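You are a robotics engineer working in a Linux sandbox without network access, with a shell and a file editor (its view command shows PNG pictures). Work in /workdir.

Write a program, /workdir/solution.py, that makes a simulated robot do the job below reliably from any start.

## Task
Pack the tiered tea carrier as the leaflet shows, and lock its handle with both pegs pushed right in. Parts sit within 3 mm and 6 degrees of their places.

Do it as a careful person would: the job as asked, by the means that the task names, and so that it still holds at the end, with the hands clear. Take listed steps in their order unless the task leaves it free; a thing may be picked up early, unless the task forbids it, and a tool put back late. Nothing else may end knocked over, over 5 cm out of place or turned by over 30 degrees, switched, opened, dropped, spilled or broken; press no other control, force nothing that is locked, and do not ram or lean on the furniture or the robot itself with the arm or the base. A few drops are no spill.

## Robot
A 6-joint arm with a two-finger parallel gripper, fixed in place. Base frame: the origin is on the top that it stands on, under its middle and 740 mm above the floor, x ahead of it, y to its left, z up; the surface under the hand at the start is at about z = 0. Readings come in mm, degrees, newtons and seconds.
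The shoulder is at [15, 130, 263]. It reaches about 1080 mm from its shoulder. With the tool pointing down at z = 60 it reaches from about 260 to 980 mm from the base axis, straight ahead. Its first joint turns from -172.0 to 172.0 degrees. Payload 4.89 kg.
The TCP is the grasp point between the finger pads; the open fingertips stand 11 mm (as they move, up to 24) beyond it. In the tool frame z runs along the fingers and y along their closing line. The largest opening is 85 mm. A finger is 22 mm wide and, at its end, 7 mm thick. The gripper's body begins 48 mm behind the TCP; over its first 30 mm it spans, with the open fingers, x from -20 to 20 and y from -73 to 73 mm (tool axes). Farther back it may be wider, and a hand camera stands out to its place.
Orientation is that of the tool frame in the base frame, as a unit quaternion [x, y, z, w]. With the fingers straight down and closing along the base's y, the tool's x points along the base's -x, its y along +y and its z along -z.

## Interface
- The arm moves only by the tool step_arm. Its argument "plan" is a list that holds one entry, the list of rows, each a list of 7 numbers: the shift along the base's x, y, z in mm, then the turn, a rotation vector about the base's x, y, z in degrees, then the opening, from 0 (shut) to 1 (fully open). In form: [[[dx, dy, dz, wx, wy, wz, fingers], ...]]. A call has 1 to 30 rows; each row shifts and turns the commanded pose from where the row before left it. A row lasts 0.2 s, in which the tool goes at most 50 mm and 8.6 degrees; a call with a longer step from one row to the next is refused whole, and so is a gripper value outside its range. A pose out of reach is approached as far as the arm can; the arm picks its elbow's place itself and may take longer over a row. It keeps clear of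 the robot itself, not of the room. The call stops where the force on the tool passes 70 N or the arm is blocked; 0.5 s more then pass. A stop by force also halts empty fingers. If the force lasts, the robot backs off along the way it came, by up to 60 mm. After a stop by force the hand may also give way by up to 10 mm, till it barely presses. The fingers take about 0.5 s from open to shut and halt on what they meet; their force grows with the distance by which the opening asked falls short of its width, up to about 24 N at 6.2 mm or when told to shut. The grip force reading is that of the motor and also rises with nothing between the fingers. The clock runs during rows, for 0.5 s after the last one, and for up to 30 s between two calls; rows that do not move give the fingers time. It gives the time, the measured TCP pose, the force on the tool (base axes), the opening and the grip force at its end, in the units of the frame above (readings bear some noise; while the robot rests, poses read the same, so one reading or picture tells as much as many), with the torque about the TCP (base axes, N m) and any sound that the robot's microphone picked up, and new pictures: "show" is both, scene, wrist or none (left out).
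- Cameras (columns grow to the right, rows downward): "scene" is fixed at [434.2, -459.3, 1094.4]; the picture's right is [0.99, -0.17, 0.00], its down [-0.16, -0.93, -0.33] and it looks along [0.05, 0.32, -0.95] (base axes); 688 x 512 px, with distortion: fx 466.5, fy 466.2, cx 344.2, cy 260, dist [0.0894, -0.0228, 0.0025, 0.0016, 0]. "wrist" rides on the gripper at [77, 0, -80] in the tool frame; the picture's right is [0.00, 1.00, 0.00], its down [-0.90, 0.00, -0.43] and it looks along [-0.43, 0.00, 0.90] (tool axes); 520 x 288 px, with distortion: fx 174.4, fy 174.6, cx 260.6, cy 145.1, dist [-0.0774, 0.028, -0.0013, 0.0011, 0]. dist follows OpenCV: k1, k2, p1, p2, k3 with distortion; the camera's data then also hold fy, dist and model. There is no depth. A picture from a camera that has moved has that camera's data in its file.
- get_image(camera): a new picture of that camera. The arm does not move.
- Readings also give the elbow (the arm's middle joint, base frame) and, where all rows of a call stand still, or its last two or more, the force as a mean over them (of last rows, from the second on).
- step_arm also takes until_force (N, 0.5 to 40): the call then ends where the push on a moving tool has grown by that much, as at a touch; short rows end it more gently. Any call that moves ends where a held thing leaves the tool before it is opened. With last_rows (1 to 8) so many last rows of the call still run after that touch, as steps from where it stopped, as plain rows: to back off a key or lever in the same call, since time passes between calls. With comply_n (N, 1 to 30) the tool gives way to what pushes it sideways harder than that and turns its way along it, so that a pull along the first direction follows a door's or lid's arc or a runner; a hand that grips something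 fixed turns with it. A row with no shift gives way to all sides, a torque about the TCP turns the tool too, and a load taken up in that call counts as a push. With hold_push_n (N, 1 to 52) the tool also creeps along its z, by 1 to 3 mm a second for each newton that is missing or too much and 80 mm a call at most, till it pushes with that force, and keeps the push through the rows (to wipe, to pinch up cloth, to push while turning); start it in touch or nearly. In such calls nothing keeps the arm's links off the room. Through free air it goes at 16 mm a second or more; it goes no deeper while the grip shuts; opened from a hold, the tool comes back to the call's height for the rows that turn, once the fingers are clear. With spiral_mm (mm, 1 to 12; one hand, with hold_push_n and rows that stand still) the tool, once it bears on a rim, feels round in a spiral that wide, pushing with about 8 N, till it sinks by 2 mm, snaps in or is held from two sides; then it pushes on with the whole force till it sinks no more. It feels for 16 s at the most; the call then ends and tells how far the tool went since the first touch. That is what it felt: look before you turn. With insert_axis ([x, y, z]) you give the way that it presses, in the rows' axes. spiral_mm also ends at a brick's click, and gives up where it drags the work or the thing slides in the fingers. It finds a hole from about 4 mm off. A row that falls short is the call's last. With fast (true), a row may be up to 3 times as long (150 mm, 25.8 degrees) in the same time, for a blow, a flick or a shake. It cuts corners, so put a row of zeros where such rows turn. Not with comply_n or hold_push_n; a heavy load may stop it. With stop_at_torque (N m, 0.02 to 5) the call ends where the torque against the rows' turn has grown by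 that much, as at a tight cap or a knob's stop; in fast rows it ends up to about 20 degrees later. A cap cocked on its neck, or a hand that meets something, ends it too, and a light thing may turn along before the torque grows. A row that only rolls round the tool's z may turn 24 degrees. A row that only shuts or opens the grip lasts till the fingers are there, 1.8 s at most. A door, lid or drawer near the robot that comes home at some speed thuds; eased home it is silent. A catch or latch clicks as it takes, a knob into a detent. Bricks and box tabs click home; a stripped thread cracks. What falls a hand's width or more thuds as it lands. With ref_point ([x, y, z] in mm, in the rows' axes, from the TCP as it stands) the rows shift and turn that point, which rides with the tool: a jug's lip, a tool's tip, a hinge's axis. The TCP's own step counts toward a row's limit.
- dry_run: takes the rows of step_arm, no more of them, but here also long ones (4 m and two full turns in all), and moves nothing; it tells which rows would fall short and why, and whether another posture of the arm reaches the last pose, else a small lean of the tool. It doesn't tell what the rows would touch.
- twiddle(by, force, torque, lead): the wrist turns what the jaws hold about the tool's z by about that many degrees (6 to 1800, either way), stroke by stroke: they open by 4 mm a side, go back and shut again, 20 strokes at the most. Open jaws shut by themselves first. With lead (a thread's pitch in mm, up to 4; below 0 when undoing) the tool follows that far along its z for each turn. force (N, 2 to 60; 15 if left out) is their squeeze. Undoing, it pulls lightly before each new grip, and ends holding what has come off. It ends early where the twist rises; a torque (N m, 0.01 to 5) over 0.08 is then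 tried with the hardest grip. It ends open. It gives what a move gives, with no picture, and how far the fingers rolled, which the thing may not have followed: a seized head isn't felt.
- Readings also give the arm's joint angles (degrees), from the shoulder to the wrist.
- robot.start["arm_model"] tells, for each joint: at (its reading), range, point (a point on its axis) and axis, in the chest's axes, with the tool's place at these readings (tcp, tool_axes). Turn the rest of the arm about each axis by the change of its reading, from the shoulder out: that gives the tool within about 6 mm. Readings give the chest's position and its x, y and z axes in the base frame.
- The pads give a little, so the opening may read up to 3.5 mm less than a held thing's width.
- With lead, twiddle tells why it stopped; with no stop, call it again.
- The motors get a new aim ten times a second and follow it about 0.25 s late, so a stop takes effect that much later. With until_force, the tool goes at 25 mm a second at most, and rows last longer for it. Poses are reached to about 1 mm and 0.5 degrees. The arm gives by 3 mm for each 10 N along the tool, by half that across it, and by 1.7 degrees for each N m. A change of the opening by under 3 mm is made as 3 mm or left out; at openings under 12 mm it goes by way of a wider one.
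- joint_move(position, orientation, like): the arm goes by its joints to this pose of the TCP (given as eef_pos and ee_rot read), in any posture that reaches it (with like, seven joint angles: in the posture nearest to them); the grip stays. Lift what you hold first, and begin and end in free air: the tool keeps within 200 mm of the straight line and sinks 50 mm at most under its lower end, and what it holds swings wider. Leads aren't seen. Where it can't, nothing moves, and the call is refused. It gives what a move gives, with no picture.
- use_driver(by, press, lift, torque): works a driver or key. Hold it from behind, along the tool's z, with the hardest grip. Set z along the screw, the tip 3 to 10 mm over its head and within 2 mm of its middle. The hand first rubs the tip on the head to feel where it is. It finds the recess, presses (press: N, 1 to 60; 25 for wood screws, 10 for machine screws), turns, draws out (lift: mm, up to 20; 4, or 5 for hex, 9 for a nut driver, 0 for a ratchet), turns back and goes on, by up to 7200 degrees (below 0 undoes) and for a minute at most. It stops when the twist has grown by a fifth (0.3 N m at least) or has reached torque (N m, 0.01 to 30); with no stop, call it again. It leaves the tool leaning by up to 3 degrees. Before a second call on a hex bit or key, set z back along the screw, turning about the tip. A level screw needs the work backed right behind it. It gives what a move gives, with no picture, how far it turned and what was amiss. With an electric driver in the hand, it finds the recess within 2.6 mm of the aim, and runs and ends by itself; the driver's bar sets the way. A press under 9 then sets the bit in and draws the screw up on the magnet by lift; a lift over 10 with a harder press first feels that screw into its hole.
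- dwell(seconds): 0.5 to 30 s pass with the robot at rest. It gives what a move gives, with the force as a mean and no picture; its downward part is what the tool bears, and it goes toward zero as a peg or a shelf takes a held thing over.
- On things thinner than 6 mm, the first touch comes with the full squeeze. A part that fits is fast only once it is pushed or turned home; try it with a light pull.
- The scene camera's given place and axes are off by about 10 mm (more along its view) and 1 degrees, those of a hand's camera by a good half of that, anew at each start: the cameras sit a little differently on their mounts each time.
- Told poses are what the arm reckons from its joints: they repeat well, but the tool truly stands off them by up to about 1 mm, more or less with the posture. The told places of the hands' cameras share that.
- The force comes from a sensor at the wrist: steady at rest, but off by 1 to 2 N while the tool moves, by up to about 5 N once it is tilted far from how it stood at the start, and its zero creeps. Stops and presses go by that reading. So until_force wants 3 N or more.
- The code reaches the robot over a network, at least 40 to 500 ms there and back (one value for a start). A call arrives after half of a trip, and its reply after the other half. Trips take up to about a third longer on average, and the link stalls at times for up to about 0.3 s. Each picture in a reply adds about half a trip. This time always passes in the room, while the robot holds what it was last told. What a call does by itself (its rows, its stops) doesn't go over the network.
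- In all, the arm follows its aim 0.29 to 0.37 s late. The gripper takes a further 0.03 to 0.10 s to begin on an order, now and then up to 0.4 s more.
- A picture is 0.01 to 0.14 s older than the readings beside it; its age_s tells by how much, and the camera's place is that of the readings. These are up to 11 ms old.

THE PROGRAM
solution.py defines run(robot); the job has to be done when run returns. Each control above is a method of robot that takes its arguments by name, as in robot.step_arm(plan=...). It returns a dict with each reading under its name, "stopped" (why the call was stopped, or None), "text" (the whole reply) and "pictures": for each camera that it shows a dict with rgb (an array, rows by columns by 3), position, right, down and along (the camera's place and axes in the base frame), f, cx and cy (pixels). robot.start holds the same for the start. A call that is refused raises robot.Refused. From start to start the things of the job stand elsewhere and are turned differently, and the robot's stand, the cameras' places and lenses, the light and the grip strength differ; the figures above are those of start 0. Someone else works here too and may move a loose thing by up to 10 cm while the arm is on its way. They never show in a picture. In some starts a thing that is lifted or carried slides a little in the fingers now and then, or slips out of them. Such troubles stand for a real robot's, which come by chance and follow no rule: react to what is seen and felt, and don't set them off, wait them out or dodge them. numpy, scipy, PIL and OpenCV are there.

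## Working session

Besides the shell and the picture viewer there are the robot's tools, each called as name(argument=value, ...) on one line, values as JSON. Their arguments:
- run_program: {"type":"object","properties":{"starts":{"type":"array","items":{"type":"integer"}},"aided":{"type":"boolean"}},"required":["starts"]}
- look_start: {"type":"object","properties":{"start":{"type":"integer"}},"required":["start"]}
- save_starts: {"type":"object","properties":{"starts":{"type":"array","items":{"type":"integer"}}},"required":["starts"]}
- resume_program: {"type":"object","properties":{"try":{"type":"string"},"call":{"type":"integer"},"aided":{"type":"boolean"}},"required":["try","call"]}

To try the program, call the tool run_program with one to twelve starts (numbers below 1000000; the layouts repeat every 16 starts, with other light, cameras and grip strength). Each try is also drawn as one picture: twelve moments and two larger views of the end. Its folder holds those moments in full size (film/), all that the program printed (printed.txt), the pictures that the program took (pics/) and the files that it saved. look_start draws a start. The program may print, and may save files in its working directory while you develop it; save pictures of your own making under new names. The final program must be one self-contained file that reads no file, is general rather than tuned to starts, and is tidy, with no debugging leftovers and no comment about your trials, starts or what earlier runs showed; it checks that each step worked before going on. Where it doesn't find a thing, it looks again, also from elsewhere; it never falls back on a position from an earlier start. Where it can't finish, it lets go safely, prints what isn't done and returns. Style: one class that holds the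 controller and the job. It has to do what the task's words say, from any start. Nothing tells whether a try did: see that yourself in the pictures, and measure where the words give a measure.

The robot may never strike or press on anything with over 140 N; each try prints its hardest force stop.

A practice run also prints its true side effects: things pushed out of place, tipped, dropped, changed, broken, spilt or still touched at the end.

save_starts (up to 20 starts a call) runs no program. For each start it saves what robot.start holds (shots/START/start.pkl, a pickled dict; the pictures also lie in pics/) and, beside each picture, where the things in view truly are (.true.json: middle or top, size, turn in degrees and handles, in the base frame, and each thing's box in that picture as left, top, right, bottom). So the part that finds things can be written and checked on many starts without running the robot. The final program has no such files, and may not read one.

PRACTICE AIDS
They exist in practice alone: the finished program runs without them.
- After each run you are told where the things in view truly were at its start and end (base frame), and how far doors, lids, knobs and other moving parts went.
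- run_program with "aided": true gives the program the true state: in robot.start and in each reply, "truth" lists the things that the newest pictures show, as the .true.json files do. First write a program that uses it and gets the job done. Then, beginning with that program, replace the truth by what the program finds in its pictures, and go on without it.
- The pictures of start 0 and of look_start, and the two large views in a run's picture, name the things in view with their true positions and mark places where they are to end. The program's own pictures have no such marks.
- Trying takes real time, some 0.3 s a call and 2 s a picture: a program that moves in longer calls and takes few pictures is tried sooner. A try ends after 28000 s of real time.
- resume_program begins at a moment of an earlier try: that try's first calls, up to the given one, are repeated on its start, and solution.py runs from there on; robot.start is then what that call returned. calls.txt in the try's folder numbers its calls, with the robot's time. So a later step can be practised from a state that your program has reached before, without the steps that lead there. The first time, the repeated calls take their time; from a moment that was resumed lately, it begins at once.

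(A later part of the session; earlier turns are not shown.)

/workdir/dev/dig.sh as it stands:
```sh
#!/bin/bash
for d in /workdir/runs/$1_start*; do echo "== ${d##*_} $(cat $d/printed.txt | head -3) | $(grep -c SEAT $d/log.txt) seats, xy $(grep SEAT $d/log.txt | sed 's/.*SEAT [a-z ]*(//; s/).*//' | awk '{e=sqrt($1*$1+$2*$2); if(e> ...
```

View /workdir/v/leafs.png

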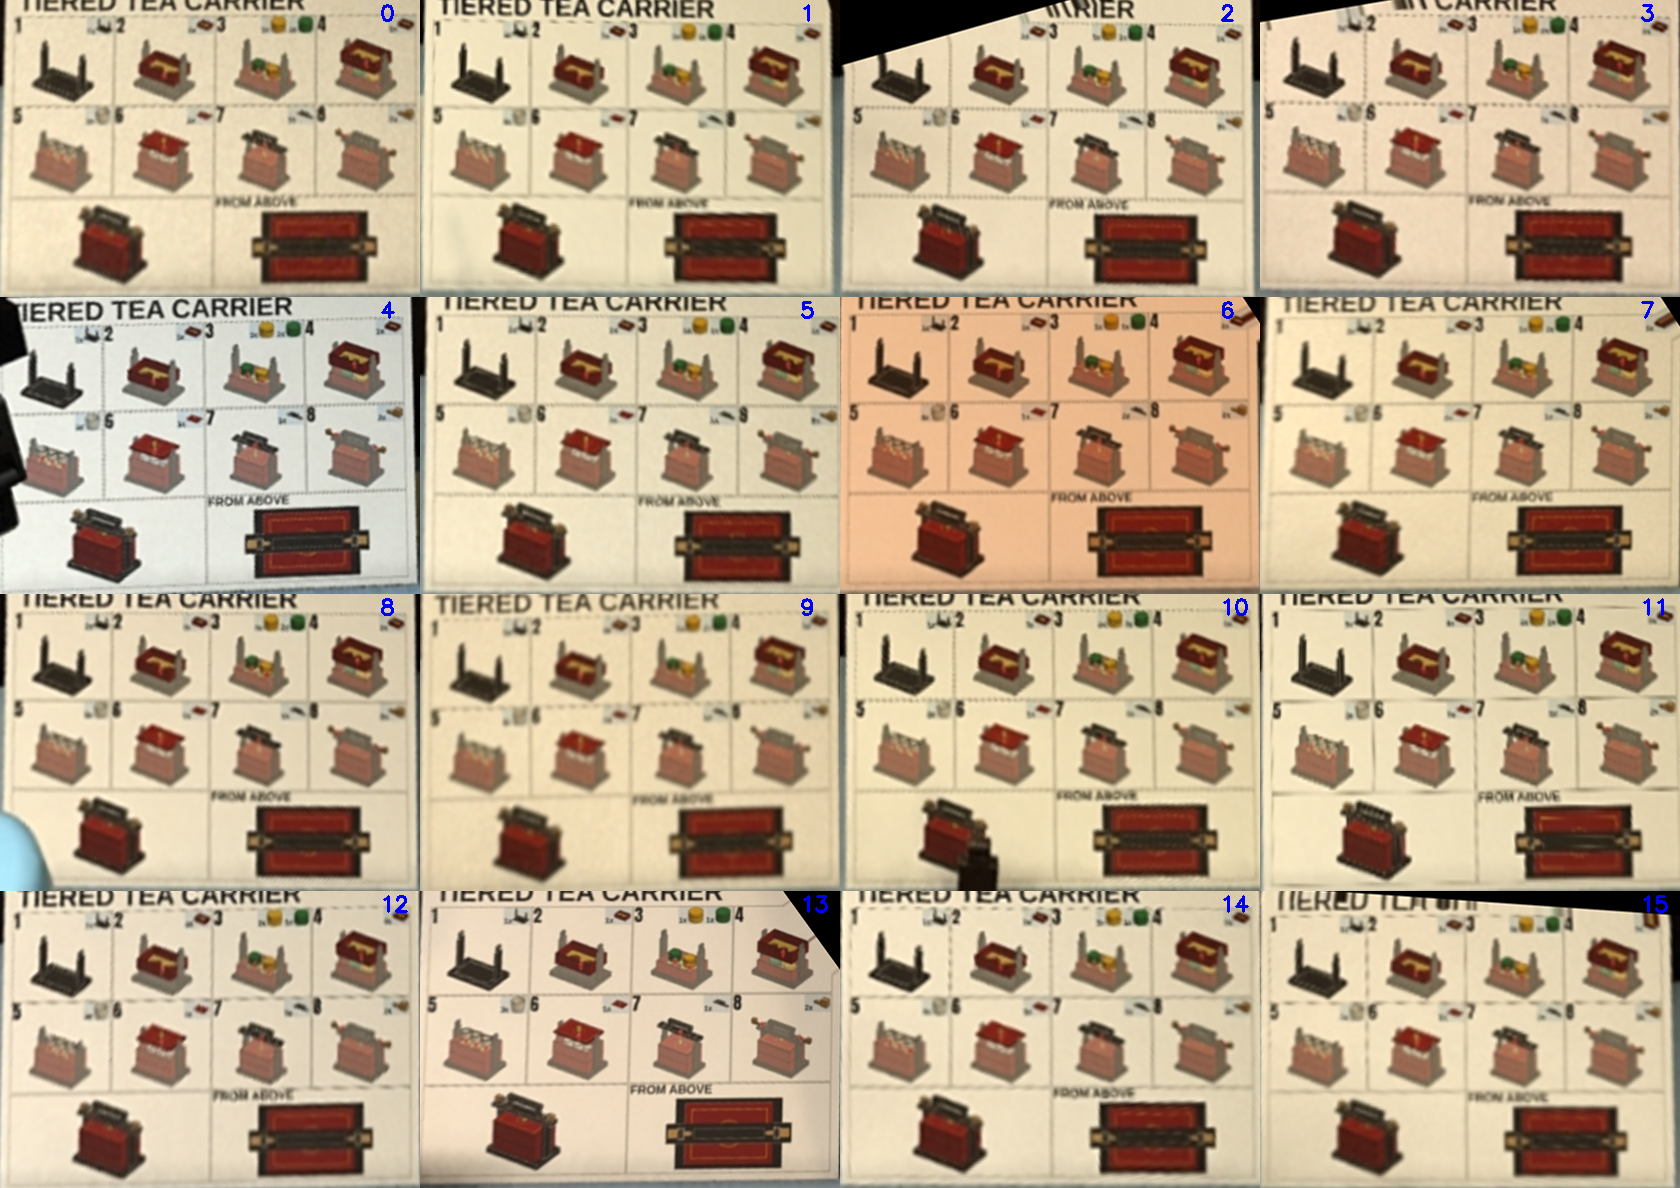

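run_program(starts=[1008,2017,3026,4035,50004,60005,70006,80007,123464,234569,345674,456779])

```text
start 1008: the program ran to its end; ended at 672 s after 258 calls; force stops 0; side effects: none; picture: runs/048_start1008/film.png
truly, at the start (base frame, mm): carrier frame middle [523.0, -25.0, 84.0], turned 46.0 degrees; caddy tier middle [413.0, 185.0, 26.0], turned -90.0 degrees; green tea caddy middle [337.0, -29.0, 17.0], turned -76.0 degrees; yellow tea caddy middle [260.0, 300.0, 17.0], turned 5.0 degrees; cup tier middle [218.0, 104.0, 26.0], turned -40.0 degrees; tasting cup middle [729.0, -484.0, 17.0], turned 174.0 degrees; tasting cup middle [691.0, -370.0, 17.0], turned -94.0 degrees; tasting cup middle [798.0, -224.0, 17.0], turned 94.0 degrees; carrier lid middle [719.0, -125.0, 16.0], turned 136.0 degrees; carrier handle middle [317.0, -134.0, 26.0], turned 133.0 degrees; locking peg middle [458.0, -195.0, 10.0], turned 52.0 degrees; locking peg middle [533.0, -195.0, 10.0], turned -171.0 degrees; tea carrier leaflet middle [850.0, 45.0, 133.0], turned -49.0 degrees
truly, at the end (base frame, mm): carrier frame middle [523.0, -24.0, 84.0], turned 46.0 degrees; caddy tier middle [523.0, -24.0, 39.0], turned -133.0 degrees; cup tier middle [523.0, -24.0, 85.0], turned -133.0 degrees; carrier lid middle [523.0, -24.0, 121.0], turned 47.0 degrees; carrier handle middle [523.0, -24.0, 165.0], turned 46.0 degrees; locking peg middle [462.0, -88.0, 161.0], turned -134.0 degrees; locking peg middle [584.0, 40.0, 161.0], turned 46.0 degrees; tea carrier leaflet middle [850.0, 45.0, 133.0], turned -49.0 degrees

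start 2017: the program ran to its end; ended at 628 s after 236 calls; force stops 0; side effects: none; picture: runs/048_start2017/film.png
truly, at the start (base frame, mm): carrier frame middle [527.0, 391.0, 84.0], turned 30.0 degrees; caddy tier middle [240.0, 387.0, 26.0], turned 86.0 degrees; green tea caddy middle [-42.0, 260.0, 17.0], turned 18.0 degrees; yellow tea caddy middle [30.0, 341.0, 17.0], turned -4.0 degrees; cup tier middle [157.0, 185.0, 26.0], turned -25.0 degrees; tasting cup middle [773.0, 336.0, 17.0], turned -111.0 degrees; tasting cup middle [925.0, 361.0, 17.0], turned -128.0 degrees; tasting cup middle [825.0, 417.0, 17.0], turned 147.0 degrees; carrier lid middle [689.0, 97.0, 16.0], turned -67.0 degrees; carrier handle middle [420.0, 154.0, 26.0], turned -149.0 degrees; locking peg middle [704.0, 324.0, 10.0], turned -111.0 degrees; locking peg middle [710.0, 247.0, 10.0], turned -104.0 degrees
truly, at the end (base frame, mm): carrier frame middle [528.0, 391.0, 84.0], turned 30.0 degrees; caddy tier middle [528.0, 392.0, 39.0], turned 30.0 degrees; cup tier middle [529.0, 391.0, 85.0], turned 29.0 degrees; carrier lid middle [529.0, 392.0, 121.0], turned -151.0 degrees; carrier handle middle [528.0, 392.0, 165.0], turned -151.0 degrees; locking peg middle [451.0, 348.0, 161.0], turned -150.0 degrees; locking peg middle [605.0, 435.0, 161.0], turned 30.0 degrees; tea carrier leaflet middle [716.0, 623.0, 133.0], turned 4.0 degrees

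start 3026: the program ran to its end; ended at 805 s after 321 calls; force stops 0; side effects: none; picture: runs/048_start3026/film.png
truly, at the start (base frame, mm): carrier frame middle [526.0, -50.0, 84.0], turned 37.0 degrees; caddy tier middle [454.0, 126.0, 26.0], turned -149.0 degrees; green tea caddy middle [168.0, 248.0, 17.0], turned 143.0 degrees; yellow tea caddy middle [416.0, 263.0, 17.0], turned -148.0 degrees; cup tier middle [234.0, -16.0, 26.0], turned -41.0 degrees; tasting cup middle [624.0, -353.0, 17.0], turned 40.0 degrees; tasting cup middle [749.0, -434.0, 17.0], turned 125.0 degrees; tasting cup middle [804.0, -327.0, 17.0], turned 40.0 degrees; carrier lid middle [755.0, -155.0, 16.0], turned -118.0 degrees; carrier handle middle [460.0, -197.0, 26.0], turned -50.0 degrees; locking peg middle [583.0, -157.0, 10.0], turned 28.0 degrees; locking peg middle [644.0, -276.0, 10.0], turned -114.0 degrees
truly, at the end (base frame, mm): carrier frame middle [525.0, -51.0, 84.0], turned 37.0 degrees; caddy tier middle [525.0, -51.0, 39.0], turned 37.0 degrees; cup tier middle [525.0, -51.0, 85.0], turned -143.0 degrees; carrier lid middle [525.0, -51.0, 121.0], turned -144.0 degrees; carrier handle middle [526.0, -51.0, 165.0], turned -143.0 degrees; locking peg middle [455.0, -104.0, 161.0], turned -143.0 degrees; locking peg middle [596.0, 2.0, 161.0], turned 37.0 degrees; tea carrier leaflet middle [909.0, -5.0, 133.0], turned -45.0 degrees

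start 4035: the program ran to its end; ended at 661 s after 253 calls; force stops 0; side effects: none; picture: runs/048_start4035/film.png
truly, at the start (base frame, mm): carrier frame middle [483.0, 305.0, 84.0], turned 133.0 degrees; caddy tier middle [251.0, 415.0, 26.0], turned -170.0 degrees; yellow tea caddy middle [6.0, 314.0, 17.0], turned -121.0 degrees; cup tier middle [237.0, 195.0, 26.0], turned -30.0 degrees; tasting cup middle [677.0, 466.0, 17.0], turned 163.0 degrees; tasting cup middle [893.0, 194.0, 17.0], turned -128.0 degrees; tasting cup middle [686.0, 56.0, 17.0], turned 2.0 degrees; carrier lid middle [902.0, 412.0, 16.0], turned 141.0 degrees; carrier handle middle [524.0, 101.0, 26.0], turned -5.0 degrees; locking peg middle [719.0, 378.0, 10.0], turned -27.0 degrees; locking peg middle [813.0, 231.0, 10.0], turned 99.0 degrees
truly, at the end (base frame, mm): carrier frame middle [482.0, 306.0, 84.0], turned 133.0 degrees; caddy tier middle [481.0, 305.0, 39.0], turned 133.0 degrees; cup tier middle [482.0, 305.0, 85.0], turned -47.0 degrees; carrier lid middle [481.0, 305.0, 121.0], turned -47.0 degrees; carrier handle middle [482.0, 305.0, 165.0], turned 133.0 degrees; locking peg middle [542.0, 241.0, 161.0], turned -47.0 degrees; locking peg middle [421.0, 370.0, 161.0], turned 133.0 degrees

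start 50004: the program ran to its end; ended at 1211 s after 457 calls; force stops 0; side effects: none; picture: runs/048_start50004/film.png
truly, at the start (base frame, mm): carrier frame middle [543.0, 62.0, 84.0], turned 145.0 degrees; caddy tier middle [351.0, 172.0, 26.0], turned -109.0 degrees; green tea caddy middle [231.0, 262.0, 17.0], turned -46.0 degrees; yellow tea caddy middle [196.0, 378.0, 17.0], turned -78.0 degrees; cup tier middle [248.0, -25.0, 26.0], turned -29.0 degrees; tasting cup middle [639.0, -411.0, 17.0], turned -139.0 degrees; tasting cup middle [766.0, -393.0, 17.0], turned -90.0 degrees; tasting cup middle [824.0, -341.0, 17.0], turned 43.0 degrees; carrier lid middle [685.0, -106.0, 16.0], turned 85.0 degrees; carrier handle middle [389.0, -279.0, 26.0], turned 127.0 degrees; locking peg middle [554.0, -251.0, 10.0], turned 178.0 degrees; locking peg middle [617.0, -335.0, 10.0], turned -8.0 degrees
truly, at the end (base frame, mm): carrier frame middle [544.0, 61.0, 84.0], turned 145.0 degrees; caddy tier middle [544.0, 62.0, 39.0], turned 145.0 degrees; cup tier middle [544.0, 61.0, 85.0], turned -35.0 degrees; carrier lid middle [544.0, 61.0, 121.0], turned 145.0 degrees; carrier handle middle [545.0, 62.0, 165.0], turned 145.0 degrees; locking peg middle [617.0, 11.0, 161.0], turned -35.0 degrees; locking peg middle [472.0, 112.0, 161.0], turned 145.0 degrees

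start 60005: the program ran to its end; ended at 677 s after 252 calls; force stops 0; side effects: none; picture: runs/048_start60005/film.png
truly, at the start (base frame, mm): carrier frame middle [587.0, -134.0, 84.0], turned 56.0 degrees; caddy tier middle [526.0, 83.0, 26.0], turned -37.0 degrees; green tea caddy middle [398.0, 180.0, 17.0], turned 97.0 degrees; yellow tea caddy middle [317.0, 111.0, 17.0], turned -75.0 degrees; cup tier middle [318.0, -71.0, 26.0], turned -45.0 degrees; tasting cup middle [794.0, -316.0, 17.0], turned -103.0 degrees; tasting cup middle [826.0, -513.0, 17.0], turned -115.0 degrees; tasting cup middle [941.0, -426.0, 17.0], turned -158.0 degrees; carrier lid middle [623.0, -417.0, 16.0], turned 148.0 degrees; carrier handle middle [353.0, -367.0, 26.0], turned 145.0 degrees; locking peg middle [516.0, -289.0, 10.0], turned 34.0 degrees; locking peg middle [672.0, -300.0, 10.0], turned 138.0 degrees
truly, at the end (base frame, mm): carrier frame middle [588.0, -133.0, 84.0], turned 56.0 degrees; caddy tier middle [588.0, -133.0, 39.0], turned -123.0 degrees; cup tier middle [588.0, -133.0, 85.0], turned 56.0 degrees; carrier lid middle [588.0, -133.0, 121.0], turned -124.0 degrees; carrier handle middle [588.0, -133.0, 165.0], turned 56.0 degrees; locking peg middle [539.0, -207.0, 161.0], turned -124.0 degrees; locking peg middle [637.0, -59.0, 161.0], turned 57.0 degrees

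start 70006: the program ran to its end; ended at 792 s after 269 calls; force stops 0; side effects: none; picture: runs/048_start70006/film.png
truly, at the start (base frame, mm): carrier frame middle [473.0, 367.0, 84.0], turned 83.0 degrees; caddy tier middle [244.0, 446.0, 26.0], turned -174.0 degrees; green tea caddy middle [124.0, 200.0, 17.0], turned 142.0 degrees; yellow tea caddy middle [67.0, 375.0, 17.0], turned -99.0 degrees; cup tier middle [279.0, 215.0, 26.0], turned -14.0 degrees; tasting cup middle [894.0, 280.0, 17.0], turned 61.0 degrees; tasting cup middle [949.0, 419.0, 17.0], turned 121.0 degrees; tasting cup middle [704.0, 191.0, 17.0], turned -18.0 degrees; carrier lid middle [736.0, 362.0, 16.0], turned -156.0 degrees; carrier handle middle [568.0, 154.0, 26.0], turned 137.0 degrees; locking peg middle [596.0, 395.0, 10.0], turned -76.0 degrees; locking peg middle [786.0, 241.0, 10.0], turned -86.0 degrees
truly, at the end (base frame, mm): carrier frame middle [474.0, 368.0, 84.0], turned 84.0 degrees; caddy tier middle [474.0, 368.0, 39.0], turned -96.0 degrees; green tea caddy middle [470.0, 334.0, 38.0], turned 152.0 degrees; yellow tea caddy middle [479.0, 403.0, 38.0], turned 121.0 degrees; cup tier middle [187.0, 547.0, 26.0], turned -30.0 degrees; tasting cup middle [894.0, 280.0, 17.0], turned 61.0 degrees; tasting cup middle [949.0, 419.0, 17.0], turned 121.0 degrees; tasting cup middle [704.0, 191.0, 17.0], turned -18.0 degrees; carrier lid middle [736.0, 362.0, 16.0], turned -156.0 degrees; carrier handle middle [568.0, 154.0, 26.0], turned 137.0 degrees; locking peg middle [596.0, 395.0, 10.0], turned -76.0 degrees; locking peg middle [786.0, 241.0, 10.0], turned -86.0 degrees
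Not done, because the arm was stopped (stopped in row 11: the force on the tool changed by as much as was asked; the commanded pose now lies on the row's line, as far along as the tool got). Still to be packed: cup tier, cup, cup, cup, lid, handle, peg, peg.

start 80007: the program ran to its end; ended at 632 s after 244 calls; force stops 0; side effects: none; picture: runs/048_start80007/film.png
truly, at the start (base frame, mm): carrier frame middle [454.0, -368.0, 84.0], turned -161.0 degrees; caddy tier middle [466.0, -166.0, 26.0], turned -82.0 degrees; green tea caddy middle [2.0, -381.0, 17.0], turned 154.0 degrees; yellow tea caddy middle [326.0, -173.0, 17.0], turned 177.0 degrees; cup tier middle [212.0, -228.0, 26.0], turned -87.0 degrees; tasting cup middle [296.0, -954.0, 17.0], turned 171.0 degrees; tasting cup middle [105.0, -877.0, 17.0], turned -33.0 degrees; tasting cup middle [12.0, -676.0, 17.0], turned 92.0 degrees; carrier lid middle [318.0, -625.0, 16.0], turned -7.0 degrees; carrier handle middle [118.0, -459.0, 26.0], turned -111.0 degrees; locking peg middle [244.0, -510.0, 10.0], turned 120.0 degrees; locking peg middle [285.0, -738.0, 10.0], turned 83.0 degrees; tea carrier leaflet middle [606.0, -716.0, 133.0], turned -83.0 degrees
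truly, at the end (base frame, mm): carrier frame middle [452.0, -369.0, 84.0], turned -161.0 degrees; caddy tier middle [452.0, -369.0, 39.0], turned 19.0 degrees; cup tier middle [452.0, -369.0, 85.0], turned 19.0 degrees; carrier lid middle [451.0, -369.0, 121.0], turned -161.0 degrees; carrier handle middle [452.0, -369.0, 165.0], turned -160.0 degrees; locking peg middle [368.0, -398.0, 161.0], turned -161.0 degrees; locking peg middle [535.0, -340.0, 161.0], turned 19.0 degrees

start 123464: the program ran to its end; ended at 857 s after 277 calls; force stops 0; side effects: none; picture: runs/048_start123464/film.png
truly, at the start (base frame, mm): carrier frame middle [497.0, 329.0, 84.0], turned -140.0 degrees; caddy tier middle [210.0, 520.0, 26.0], turned -119.0 degrees; green tea caddy middle [60.0, 343.0, 17.0], turned -7.0 degrees; yellow tea caddy middle [61.0, 465.0, 17.0], turned -73.0 degrees; cup tier middle [229.0, 228.0, 26.0], turned -23.0 degrees; tasting cup middle [812.0, 147.0, 17.0], turned -125.0 degrees; tasting cup middle [880.0, 295.0, 17.0], turned 162.0 degrees; tasting cup middle [563.0, 69.0, 17.0], turned -153.0 degrees; carrier lid middle [718.0, 331.0, 16.0], turned -93.0 degrees; carrier handle middle [391.0, 74.0, 26.0], turned 12.0 degrees; locking peg middle [624.0, 192.0, 10.0], turned -174.0 degrees; locking peg middle [736.0, 133.0, 10.0], turned -61.0 degrees
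truly, at the end (base frame, mm): carrier frame middle [497.0, 328.0, 84.0], turned -140.0 degrees; caddy tier middle [497.0, 328.0, 39.0], turned -140.0 degrees; cup tier middle [496.0, 327.0, 85.0], turned 40.0 degrees; carrier lid middle [496.0, 327.0, 121.0], turned -140.0 degrees; carrier handle middle [497.0, 328.0, 165.0], turned 40.0 degrees; locking peg middle [429.0, 271.0, 161.0], turned -140.0 degrees; locking peg middle [564.0, 385.0, 161.0], turned 40.0 degrees; tea carrier leaflet middle [629.0, 627.0, 133.0], turned -3.0 degrees

start 234569: the program ran to its end; ended at 679 s after 244 calls; force stops 0; side effects: none; picture: runs/048_start234569/film.png
truly, at the start (base frame, mm): carrier frame middle [701.0, -173.0, 84.0], turned -54.0 degrees; caddy tier middle [566.0, 44.0, 26.0], turned -12.0 degrees; green tea caddy middle [289.0, 133.0, 17.0], turned -165.0 degrees; yellow tea caddy middle [422.0, 186.0, 17.0], turned 63.0 degrees; cup tier middle [249.0, -52.0, 26.0], turned -27.0 degrees; tasting cup middle [500.0, -305.0, 17.0], turned 56.0 degrees; tasting cup middle [913.0, -482.0, 17.0], turned 102.0 degrees; tasting cup middle [548.0, -468.0, 17.0], turned 17.0 degrees; carrier lid middle [828.0, -355.0, 16.0], turned -124.0 degrees; carrier handle middle [376.0, -377.0, 26.0], turned 151.0 degrees; locking peg middle [550.0, -189.0, 10.0], turned -132.0 degrees; locking peg middle [653.0, -470.0, 10.0], turned 22.0 degrees; tea carrier leaflet middle [950.0, -112.0, 133.0], turned -43.0 degrees
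truly, at the end (base frame, mm): carrier frame middle [701.0, -174.0, 84.0], turned -54.0 degrees; caddy tier middle [700.0, -174.0, 39.0], turned -54.0 degrees; cup tier middle [700.0, -174.0, 85.0], turned 126.0 degrees; carrier lid middle [700.0, -174.0, 121.0], turned 127.0 degrees; carrier handle middle [700.0, -173.0, 165.0], turned -54.0 degrees; locking peg middle [753.0, -245.0, 161.0], turned -54.0 degrees; locking peg middle [648.0, -102.0, 161.0], turned 126.0 degrees; tea carrier leaflet middle [950.0, -112.0, 133.0], turned -43.0 degrees

start 345674: the program ran to its end; ended at 746 s after 287 calls; force stops 0; side effects: none; picture: runs/048_start345674/film.png
truly, at the start (base frame, mm): carrier frame middle [657.0, 384.0, 84.0], turned 85.0 degrees; caddy tier middle [303.0, 432.0, 26.0], turned -130.0 degrees; yellow tea caddy middle [33.0, 354.0, 17.0], turned 132.0 degrees; cup tier middle [206.0, 172.0, 26.0], turned -25.0 degrees; tasting cup middle [871.0, 12.0, 17.0], turned 20.0 degrees; tasting cup middle [853.0, 318.0, 17.0], turned -140.0 degrees; tasting cup middle [910.0, 200.0, 17.0], turned -65.0 degrees; carrier lid middle [671.0, 36.0, 16.0], turned -162.0 degrees; carrier handle middle [479.0, 149.0, 26.0], turned 76.0 degrees; locking peg middle [635.0, 178.0, 10.0], turned -100.0 degrees; locking peg middle [791.0, 281.0, 10.0], turned 59.0 degrees; tea carrier leaflet middle [749.0, 611.0, 133.0], turned 1.0 degrees
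truly, at the end (base frame, mm): carrier frame middle [658.0, 384.0, 84.0], turned 85.0 degrees; caddy tier middle [658.0, 384.0, 39.0], turned -95.0 degrees; cup tier middle [658.0, 384.0, 85.0], turned -95.0 degrees; carrier lid middle [658.0, 384.0, 121.0], turned -95.0 degrees; carrier handle middle [657.0, 385.0, 165.0], turned -95.0 degrees; locking peg middle [650.0, 296.0, 161.0], turned -95.0 degrees; locking peg middle [665.0, 472.0, 161.0], turned 85.0 degrees; tea carrier leaflet middle [749.0, 611.0, 133.0], turned 1.0 degrees

start 456779: the program ran to its end; ended at 5521 s after 1750 calls; force stops 0; side effects: none; picture: runs/048_start456779/film.png
truly, at the start (base frame, mm): carrier frame middle [378.0, 370.0, 84.0], turned 98.0 degrees; caddy tier middle [150.0, 360.0, 26.0], turned 2.0 degrees; green tea caddy middle [-45.0, 277.0, 17.0], turned 85.0 degrees; yellow tea caddy middle [301.0, 548.0, 17.0], turned 138.0 degrees; cup tier middle [124.0, 194.0, 26.0], turned 17.0 degrees; tasting cup middle [557.0, -19.0, 17.0], turned -173.0 degrees; tasting cup middle [871.0, 255.0, 17.0], turned 61.0 degrees; tasting cup middle [508.0, 236.0, 17.0], turned 177.0 degrees; carrier lid middle [808.0, 412.0, 16.0], turned -103.0 degrees; carrier handle middle [366.0, 101.0, 26.0], turned 126.0 degrees; locking peg middle [573.0, 265.0, 10.0], turned 178.0 degrees; locking peg middle [645.0, 353.0, 10.0], turned -30.0 degrees
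truly, at the end (base frame, mm): carrier frame middle [377.0, 372.0, 84.0], turned 98.0 degrees; caddy tier middle [377.0, 372.0, 39.0], turned 98.0 degrees; cup tier middle [376.0, 372.0, 85.0], turned -82.0 degrees; carrier lid middle [377.0, 373.0, 121.0], turned -82.0 degrees; carrier handle middle [377.0, 372.0, 165.0], turned 98.0 degrees; tea carrier leaflet middle [647.0, 638.0, 133.0], turned -1.0 degrees
Not done, because the peg can't be found. Still to be packed: peg.
```

```bash
cd /workdir; dev/dig.sh 048; sed -n '28,200p' runs/048_start70006/log.txt | cut -c1-140
```

```text
== start1008  | 9 seats, xy 1.3 z 0.0 | 14.7 0.4 13.7 0.3  | 
== start123464  | 9 seats, xy 1.2 z 1.3 | 12.9 -0.7 13.5 0.3  | [172]  the handle slipped;
== start2017  | 9 seats, xy 1.3 z 0.6 | 13.7 0.4 14.2 -0.2  | 
== start234569  | 9 seats, xy 1.3 z 0.3 | 11.1 0.2 16.1 -0.7  | 
== start3026  | 9 seats, xy 1.8 z 0.7 | 14.1 0.6 14.4 0.4  | [59]  the green caddy slipped;[82]  the green caddy slipped;[167]  the cup tier doesn't go down into its place;
== start345674  | 9 seats, xy 0.7 z 0.4 | 14.3 1.0 14.4 -0.1  | [70]  the yellow caddy slipped;[91]  the yellow caddy slipped;
== start4035  | 9 seats, xy 1.3 z 0.5 | 15.1 1.3 0.8 15.5 0.1  | 
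== start456779 Not done, because the peg can't be found. Still to be packed: peg. | 9 seats, xy 1.2 z 0.3 | 14.1 1.0  | [214]  the peg slipped;[296]  the peg slipped;[330]  there is no clear way;[334]  there is no clear way;[354]  there is no way to hold the peg;[374]  there is no clear way;[378]  there is no clear way;[413]  there is no clear way;[413]  there is no clear way;[446]  there is no clear way;[457]  there is no clear way;[461]  there is no clear way;
== start50004  | 9 seats, xy 1.6 z 1.7 | 15.4 -0.5 14.5 1.1 0.5  | [52]  the green caddy slipped;[159]  the fingers didn't close on the green caddy;[373]  the handle slipped;
== start60005  | 9 seats, xy 1.0 z 1.5 | 14.2 1.2 1.1 0.6 13.9 0.4  | 
== start70006 Not done, because the arm was stopped (stopped in row 11: the force on the tool changed by as much as was asked; the commanded pose now lies on the row's line, as far along as the tool got). Still to be packed: cup tier, cup, cup, cup, lid, handle, peg, peg. | 4 seats, xy 3.9 z 0.3 |  | [45]  the caddy tier doesn't sit right;[118]  the arm was stopped (stopped in row 10: the force on the;[127]  the arm was stopped (stopped in row 11: the force on the;[151]  the arm was stopped (stopped in row 10: the force on the;[160]  the arm was stopped (stopped in row 12: the force on the;[183]  the arm was stopped (stopped in row 10: the force on the;[192]  the arm was stopped (stopped in row 13: the force on the;[215]  the arm was stopped (stopped in row 11: the force on the;[224]  the arm was stopped (stopped in row 14: the force on the;[230]  the cup tier slipped;[258]  the arm was stopped (stopped in row 11: the force on the;
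== start80007  | 9 seats, xy 1.1 z 0.5 | 14.7 1.0 13.6 1.5 0.9  | 
[69]  track green caddy True (-0.2 0.1 0.0) 0.45
[71]  closed 48.0
[74]  carrier (0.2 0.7 -0.1)(-0.0 0.0 0.0) True 0.64/49
[78]  carrier (0.8 -0.1 0.3)(0.0 0.0 0.1) True 0.58/91
[80]  at (-0.0 0.1 -1.5) F (-0.8 0.3 1.1) stop
[83]  carrier (-0.0 0.1 -0.0)(-0.0 0.0 -0.2) True 0.58/94
[83]  SEAT green caddy (0.6 0.4 0.0)(-0.1 0.2 0.0) 0.86
[84] GRASP yellow caddy 47.5 ('(89 375 33 -110 0 0)', 1) cpu 0.3 t 281.9
[85]  track yellow caddy True (-0.8 0.9 0.0) 0.8
[86]  track yellow caddy False (13.3 -70.3 90.0) 0.2
[88] GRASP yellow caddy 47.5 ('(86 308 34 -110 -8 0)', 1) cpu 0.3 t 297.1
[89]  track yellow caddy True (0.5 0.3 -0.0) 0.73
[90]  track yellow caddy True (-0.2 0.1 -0.0) 0.76
[92]  closed 47.7
[96]  carrier (0.0 -0.1 -0.0)(-0.0 -0.0 -0.3) True 0.61/89
[100]  carrier (0.0 0.0 -0.0)(0.0 0.0 -0.0) False 0.34/69
[102]  at (-0.4 0.1 -0.9) F (-0.2 0.4 0.3) stop
[105]  carrier (-1.0 -0.4 0.1)(0.0 -0.0 0.3) True 0.51/125
[105]  SEAT yellow caddy (0.7 -0.6 -0.6)(0.2 0.2 0.0) 0.90
[106] GRASP cup tier 6 ('(49 353 45 166 -8 0)', 1) cpu 0.3 t 347.2
[107]  track cup tier True (0.4 0.2 -0.2) 0.48
[108]  track cup tier True (0.1 0.0 -0.1) 0.5
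[110]  closed 5.9 (-0.9 -0.7 0.3) 0.70/72
[113]  carrier (0.0 0.0 -0.0)(0.0 0.0 -0.0) False 0.41/27
[115]  carrier (-0.1 0.1 0.0)(0.0 -0.0 -0.4) True 0.61/262
[118] TROUBLE the arm was stopped (stopped in row 10: the force on the tool changed by as much as was asked; the commanded p
[122]  carrier (-0.0 -0.2 0.0)(-0.0 -0.0 -0.1) False 0.55/45
[124]  slid -2.3 0.0
[124]  carrier (0.7 0.2 0.0)(0.0 0.0 0.4) True 0.63/243
[127] TROUBLE the arm was stopped (stopped in row 11: the force on the tool changed by as much as was asked; the commanded p
[134]  at (0.2 -0.1 1.8) F (0.1 0.6 -0.6) stop
[138]  SET DOWN
[139] GRASP cup tier 6 ('(49 354 45 166 -8 0)', 1) cpu 0.2 t 439.7
[140]  track cup tier True (0.2 0.4 -0.1) 0.47
[141]  track cup tier True (0.1 0.1 -0.1) 0.49
[143]  closed 5.9 (-0.9 -1.1 -0.4) 0.67/72
[146]  carrier (-0.0 -0.1 0.0)(-0.0 -0.0 -0.1) False 0.52/27
[148]  carrier (0.1 0.0 0.1)(0.0 -0.0 0.1) True 0.64/243
[151] TROUBLE the arm was stopped (stopped in row 10: the force on the tool changed by as much as was asked; the commanded p
[155]  carrier (-0.1 -0.2 0.0)(-0.0 -0.0 -0.1) False 0.50/27
[157]  carrier (0.8 -0.2 -0.0)(0.0 -0.0 0.7) True 0.64/242
[160] TROUBLE the arm was stopped (stopped in row 12: the force on the tool changed by as much as was asked; the commanded p
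[170]  SET DOWN
[171] GRASP cup tier 6 ('(49 354 45 166 -8 0)', 1) cpu 0.3 t 518.5
[172]  track cup tier True (-3.7 2.4 -0.7) 0.51
[173]  track cup tier True (0.0 0.0 0.0) 0.54
[175]  closed 5.9 (-1.1 -0.3 0.1) 0.66/72
[178]  carrier (0.0 -0.2 0.0)(-0.0 -0.0 -0.2) False 0.58/27
[180]  carrier (-0.4 0.3 0.1)(0.0 -0.0 -0.2) True 0.68/243
[183] TROUBLE the arm was stopped (stopped in row 10: the force on the tool changed by as much as was asked; the commanded p
[187]  slid -2.8 0.2
[187]  carrier (0.0 0.0 -0.0)(0.0 -0.0 0.0) False 0.50/27
[189]  carrier (-0.2 -0.2 0.0)(0.0 -0.0 -0.1) True 0.62/244
[192] TROUBLE the arm was stopped (stopped in row 13: the force on the tool changed by as much as was asked; the commanded p
[202]  SET DOWN
[203] GRASP cup tier 6 ('(49 355 45 165 -8 0)', 1) cpu 0.4 t 593.3
[204]  track cup tier True (-4.0 1.3 -0.1) 0.51
[205]  track cup tier True (-0.1 -0.1 0.0) 0.52
[207]  closed 5.9 (-0.6 0.1 0.0) 0.68/72
[210]  carrier (-0.0 0.3 -0.0)(-0.0 -0.0 0.0) False 0.61/27
[212]  carrier (-0.1 -0.4 -0.0)(0.0 -0.0 -0.3) True 0.57/243
[215] TROUBLE the arm was stopped (stopped in row 11: the force on the tool changed by as much as was asked; the commanded p
[219]  slid -3.2 0.1
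[219]  carrier (-0.0 0.1 -0.0)(-0.0 -0.0 0.1) False 0.58/27
[221]  carrier (0.9 -0.1 0.0)(0.0 -0.0 0.3) True 0.68/239
[224] TROUBLE the arm was stopped (stopped in row 14: the force on the tool changed by as much as was asked; the commanded p
[230]   stop: stopped in row 6: the held thing left the tool; the commanded pose is  [] (-0.3 0.2 0.2) 0.0
[230] TROUBLE the cup tier slipped out of the fingers
[245]  EXAM cup tier 4 r0.93 tilt 0 z -1 None
[245]  carrier (-0.5 -1.6 -0.0)(-0.0 0.0 0.2) True 0.79/174
[245] hunted cup tier (265 221 -0 165 0)
[246] GRASP cup tier 6 ('(51 349 45 165 -8 0)', 1) cpu 0.3 t 707.6
[247]  track cup tier True (-0.0 0.2 -0.2) 0.47
[248]  track cup tier True (0.0 -0.1 -0.0) 0.49
[250]  closed 5.9 (-0.2 -0.7 0.1) 0.62/72
[253]  carrier (0.0 1.2 0.0)(-0.0 -0.0 -0.1) False 0.55/27
[255]  carrier (-0.2 0.2 -0.0)(0.0 -0.0 -0.3) True 0.58/262
[258] TROUBLE the arm was stopped (stopped in row 11: the force on the tool changed by as much as was asked; the commanded p
[263]  at (-0.4 1.1 4.8) F (0.3 0.3 -2.1) stop
[267]  SET DOWN
[269] real 1023 cpu 132
```

View /workdir/runs/048_start70006/film.png

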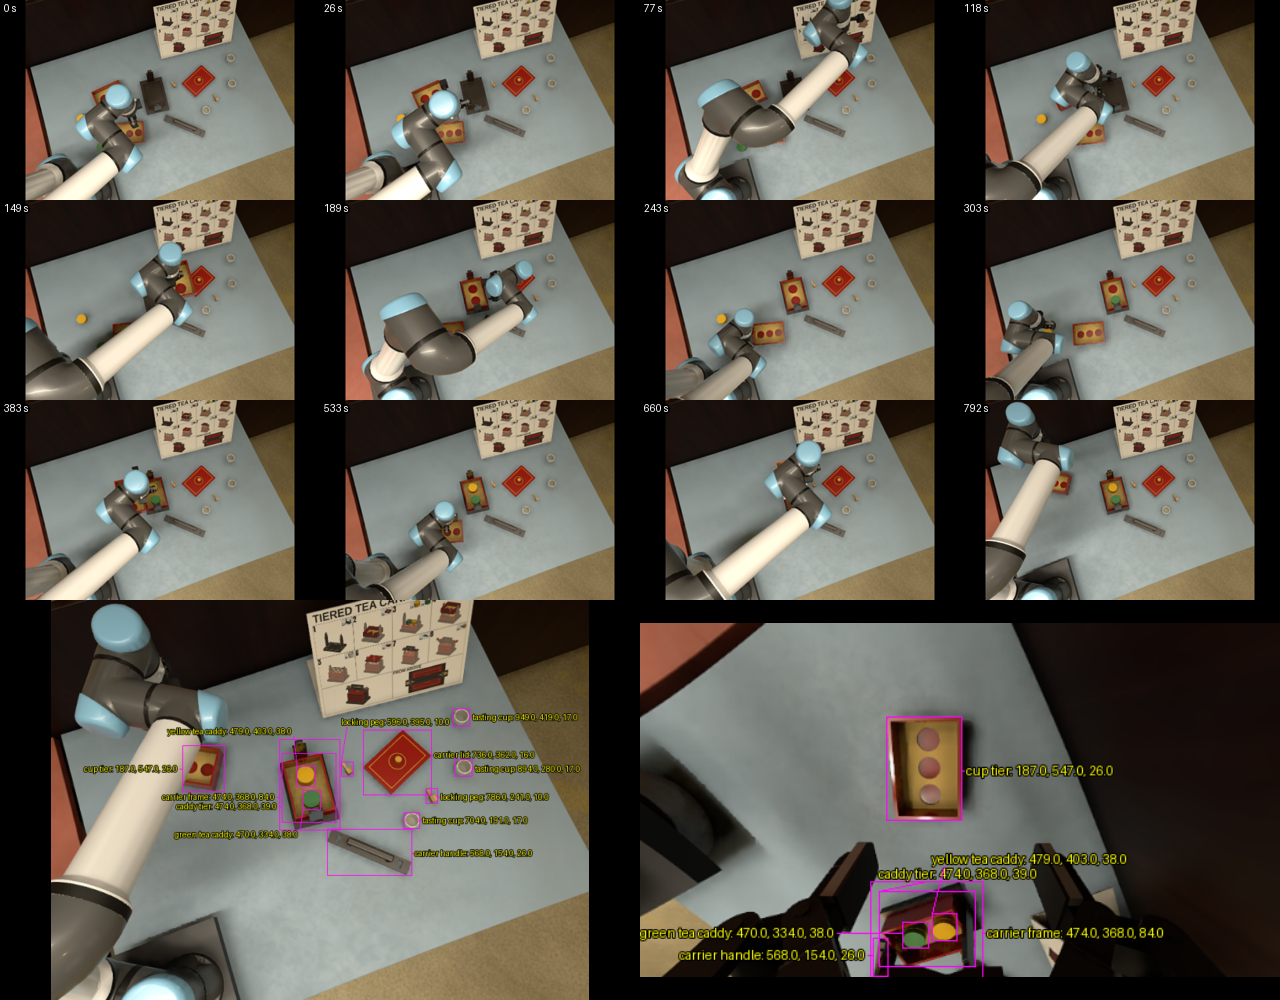

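```bash
cd /workdir; sed -n '1,27p' runs/048_start70006/log.txt | cut -c1-260; cat dev/t46.py | head -40; ls runs/048_start70006 | head; sed -n '114,120p' runs/048_start70006/calls.txt
```

```text
[12] mount (5.2 2.0 -2.1)(-0.0 -0.1 -0.2) 4
[13] leaflet (808 604 -6)
[16] leaflet (804 608 -5)
[25] mount (4.5 1.3 -1.2)(-0.1 -0.1 -0.2) 5
[25] stock [('frame', '(474 367 83)'), ('caddy tier', '(245 446 6)'), ('green caddy', '(125 198 -20)'), ('yellow caddy', '(68 375 -20)'), ('cup tier', '(280 215 166)'), ('cup', '(899 280 -20)'), ('cup', '(955 420 -20)'), ('cup', '(707 190 -20)'), ('lid', '(738
[26] GRASP caddy tier 6 ('(70 529 44 6 -0 -0)', 1) cpu 0.2 t 106.6
[27]  track caddy tier True (-0.7 -0.3 0.0) 0.48
[28]  track caddy tier True (0.1 -0.2 -0.1) 0.6
[30]  closed 5.9 (-0.4 -1.3 -0.4) 0.61/74
[34]  carrier (0.1 0.3 -0.0)(-0.0 0.0 0.1) False 0.50/15
[36]  carrier (-0.2 -0.2 0.0)(-0.0 -0.0 -0.0) True 0.63/120
[40]  carrier (-0.0 0.0 0.0)(-0.0 0.0 -0.0) False 0.42/42
[42]  at (0.3 -0.5 0.6) F (-0.7 0.7 -0.2) stop
[45]  carrier (4.1 -0.5 0.0)(0.0 -0.0 -0.1) True 0.69/87
[45]  SEAT caddy tier (-3.9 -0.2 0.3)(-0.4 0.4 0.0) 0.86
[45] TROUBLE the caddy tier doesn't sit right
[49]  track caddy tier True (-0.4 0.5 -0.1) 0.53
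[49]  track peg True (0.3 0.2 10.1) 0.76
[51]  track caddy tier True (0.2 -0.4 0.2) 0.67
[51]  carrier (-1.8 0.5 0.0)(-0.0 -0.0 0.3) True 0.56/94
[51]  SEAT caddy tier (-2.1 -0.5 0.3)(-0.2 0.1 -0.2) 0.93
[52] GRASP green caddy 47.5 ('(73 213 36 -80 -24 -0)', 1) cpu 0.4 t 188.5
[53]  track green caddy False False False
[66]  EXAM green caddy 4 r0.88 tilt 0 z -1 None
[66] hunted green caddy (124 200 -0 -0 0)
[67] GRASP green caddy 47.5 ('(71 213 36 -150 -24 0)', 1) cpu 0.3 t 233.4
[68]  track green caddy True (0.8 0.1 0.0) 0.46
from sv import *
exec(open('/workdir/src/e_job.py').read())
def mk(s):
    p=Packer(SimpleNamespace(start=s['reply'])); p.mount,p.table,p.outline,p.leaflet,p.room=s['mount'],s['table'],s['outline'],s['leaflet'],s['room']
    for q,(k,T,seat) in zip(p.parts,s['parts']): lay(q,k,T); q.seat=seat
    return p
if __name__=='__main__':
    S=load('026_start45'); ims=[]
    for call in (191,229,362):
        i=[i for i,s in enumerate(S) if 'examine' in s and s['call']==call][0]
        kind,n,place,_=S[i]['examine']
        p=mk(S[i]); part=[q for q in p.parts if q.kind=='handle'][0]
        views=[vw(s) for s in S[i-2:i+1]]
        f=find_lie('handle',views,p.surroundings(part),place)
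        masks=[close_up(make_mask('handle',v,p.surroundings(part)),place,2*SHAPES['handle'].size) for v in views]
        print(call,f.lie,round(f.rating,2),round(overlap(SHAPES[f.lie],f.T,masks),2),round(fit_edges(SHAPES['handle'],f.T@own_frame(f.lie),views,(.01,)*6).share,2),SHAPES['handle'].size)
        for m in masks:
            im=np.dstack([m.solid*255,silhouette(m,carry(f.T,SHAPES[f.lie].lumps))*200,(1-m.valid)*120]).astype(np.uint8)
            ims.append(cv2.resize(im,None,fx=2.5,fy=2.5,interpolation=cv2.INTER_NEAREST))
    sheet(ims,3)
calls.txt
film
film.png
log.txt
pics
printed.txt
snaps.pkl
solution.py
114 373.7 s dry_run
115 377.2 s step_arm
116 382.9 s dry_run
117 386.1 s step_arm
118 389.1 s step_arm
119 389.5 s dry_run
120 392.6 s step_arm
```

```bash
cd /workdir; awk '/^\[2[0-9][0-9]\]|^\[[3-4][0-9][0-9]\]/' runs/048_start456779/log.txt | grep -v "carrier (" | cut -c1-130 | head -70; tail -2 runs/048_start456779/log.txt
```

```text
[206]  PEG 1.0
[207] GRASP peg 16 ('(30 692 27 151 0 -0)', 1) cpu 0.1 t 553.6
[208]  track peg True (0.0 0.0 -1.5) 0.77
[209]  track peg True (0.1 0.0 0.1) 0.66
[211]  closed 16.1
[214]   stop: stopped in row 11: the held thing left the tool; the commanded pose is [('heard', 'thud')] (-0.5 0.2 0.3) 0.0
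[214] TROUBLE the peg slipped out of the fingers
[229]  EXAM peg on its left side 4 r0.69 tilt 92 z -0 None
[229] hunted peg on its left side (565 372 -0 -5 0)
[230] GRASP peg on its left side 20 None cpu 0.7 t 601.0
[231] GRASP peg on its left side 20 ('(36 627 26 -5 0 0)', 1) cpu 0.2 t 601.0
[232]  track peg on its left side True (0.0 0.0 0.0) False
[233]  track peg on its left side True (0.0 0.0 0.0) False
[235]  closed 19.9
[240]  at (-0.0 -0.4 -1.0) F (-0.5 -0.1 1.5) stop
[244]  SET DOWN
[257]  EXAM peg on its left side 4 r0.78 tilt 89 z -0 None
[257] hunted peg on its left side (626 202 -0 178 0)
[259] GRASP peg on its left side 20 ('(19 621 27 178 -48 0)', 1) cpu 0.7 t 668.7
[261]  track peg on its left side True (0.0 0.0 0.0) False
[262]  track peg on its left side True (0.0 0.0 0.0) False
[264]  closed 19.9
[270]  at (-0.4 -0.1 1.7) F (-1.2 -0.3 1.3) stop
[274]  SET DOWN
[287]  EXAM peg on end 4 r0.83 tilt 88 z 1 None
[287] hunted peg on end (169 591 0 -60 0)
[288] GRASP peg on end 16 None cpu 0.6 t 745.6
[289] GRASP peg on end 16 ('(80 601 27 -60 0 0)', 1) cpu 0.2 t 745.6
[290]  track peg on end True (0.0 0.0 0.0) False
[291]  track peg on end True (0.0 0.0 0.0) False
[293]  closed 16.1
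[296]   stop: stopped in row 20: the held thing left the tool; the commanded pose is [('heard', 'thud, thud')] (-0.9 0.4 -0.5) 0.0
[296] TROUBLE the peg slipped out of the fingers
[311]  EXAM peg on end 4 r0.38 tilt 86 z 29 None
[317]  EXAM peg upside down 4 r0.45 tilt 180 z 110 None
[323]  EXAM peg on its left side 4 r0.30 tilt 90 z 64 None
[330] TROUBLE there is no clear way
[334] TROUBLE there is no clear way
[334]  EXAM peg 2 r0.66 tilt 0 z 165 None
[334] hunted peg (405 632 165 81 0)
[335] GRASP peg 16 None cpu 1.4 t 873.4
[335] GRASP peg 16 None cpu 4.7 t 873.4
[336] GRASP peg 17.5 ('(62 719 200 -9 -18 0)', 1) cpu 4.3 t 873.4
[337]  track peg False False False
[353]  EXAM peg on its right side 4 r0.70 tilt 89 z 242 None
[353] hunted peg on its right side (445 692 241 -91 0)
[354] GRASP peg on its right side 20 None cpu 1.1 t 941.1
[354] GRASP peg on its right side 20 None cpu 0.2 t 941.1
[354] GRASP peg on its right side 20 None cpu 1.1 t 941.1
[354] GRASP peg on its right side 43 None cpu 1.0 t 941.1
[354] TROUBLE there is no way to hold the peg
[374]  EXAM peg on its left side 4 r0.41 tilt 98 z 18 None
[374] TROUBLE there is no clear way
[378] TROUBLE there is no clear way
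[378]  EXAM peg upside down 2 r0.68 tilt 179 z 164 None
[378] hunted peg upside down (404 653 164 -1 0)
[380] GRASP peg upside down 16 ('(63 730 191 -1 -48 -0)', 1) cpu 1.2 t 1037.5
[381]  track peg upside down True (0.0 0.0 0.0) False
[382]  track peg False False False
[399]  EXAM peg upside down 4 r0.58 tilt 174 z 264 None
[399] hunted peg upside down (436 694 263 -171 0)
[400] GRASP peg upside down 16 None cpu 0.6 t 1100.8
[400] GRASP peg upside down 16 None cpu 0.1 t 1100.8
[400] GRASP peg upside down 16 None cpu 0.7 t 1100.8
[401] GRASP peg upside down 43 ('(61 798 289 -81 18 -0)', 1) cpu 0.6 t 1100.8
[402]  track peg False False False
[413] TROUBLE there is no clear way
[413] TROUBLE there is no clear way
[415]  EXAM peg on end 2 r0.39 tilt 90 z 4 None
[424]  EXAM peg on its right side 4 r0.42 tilt 91 z 177 None
[1748] TROUBLE the peg can't be found
[1750] real 5070 cpu 689
```

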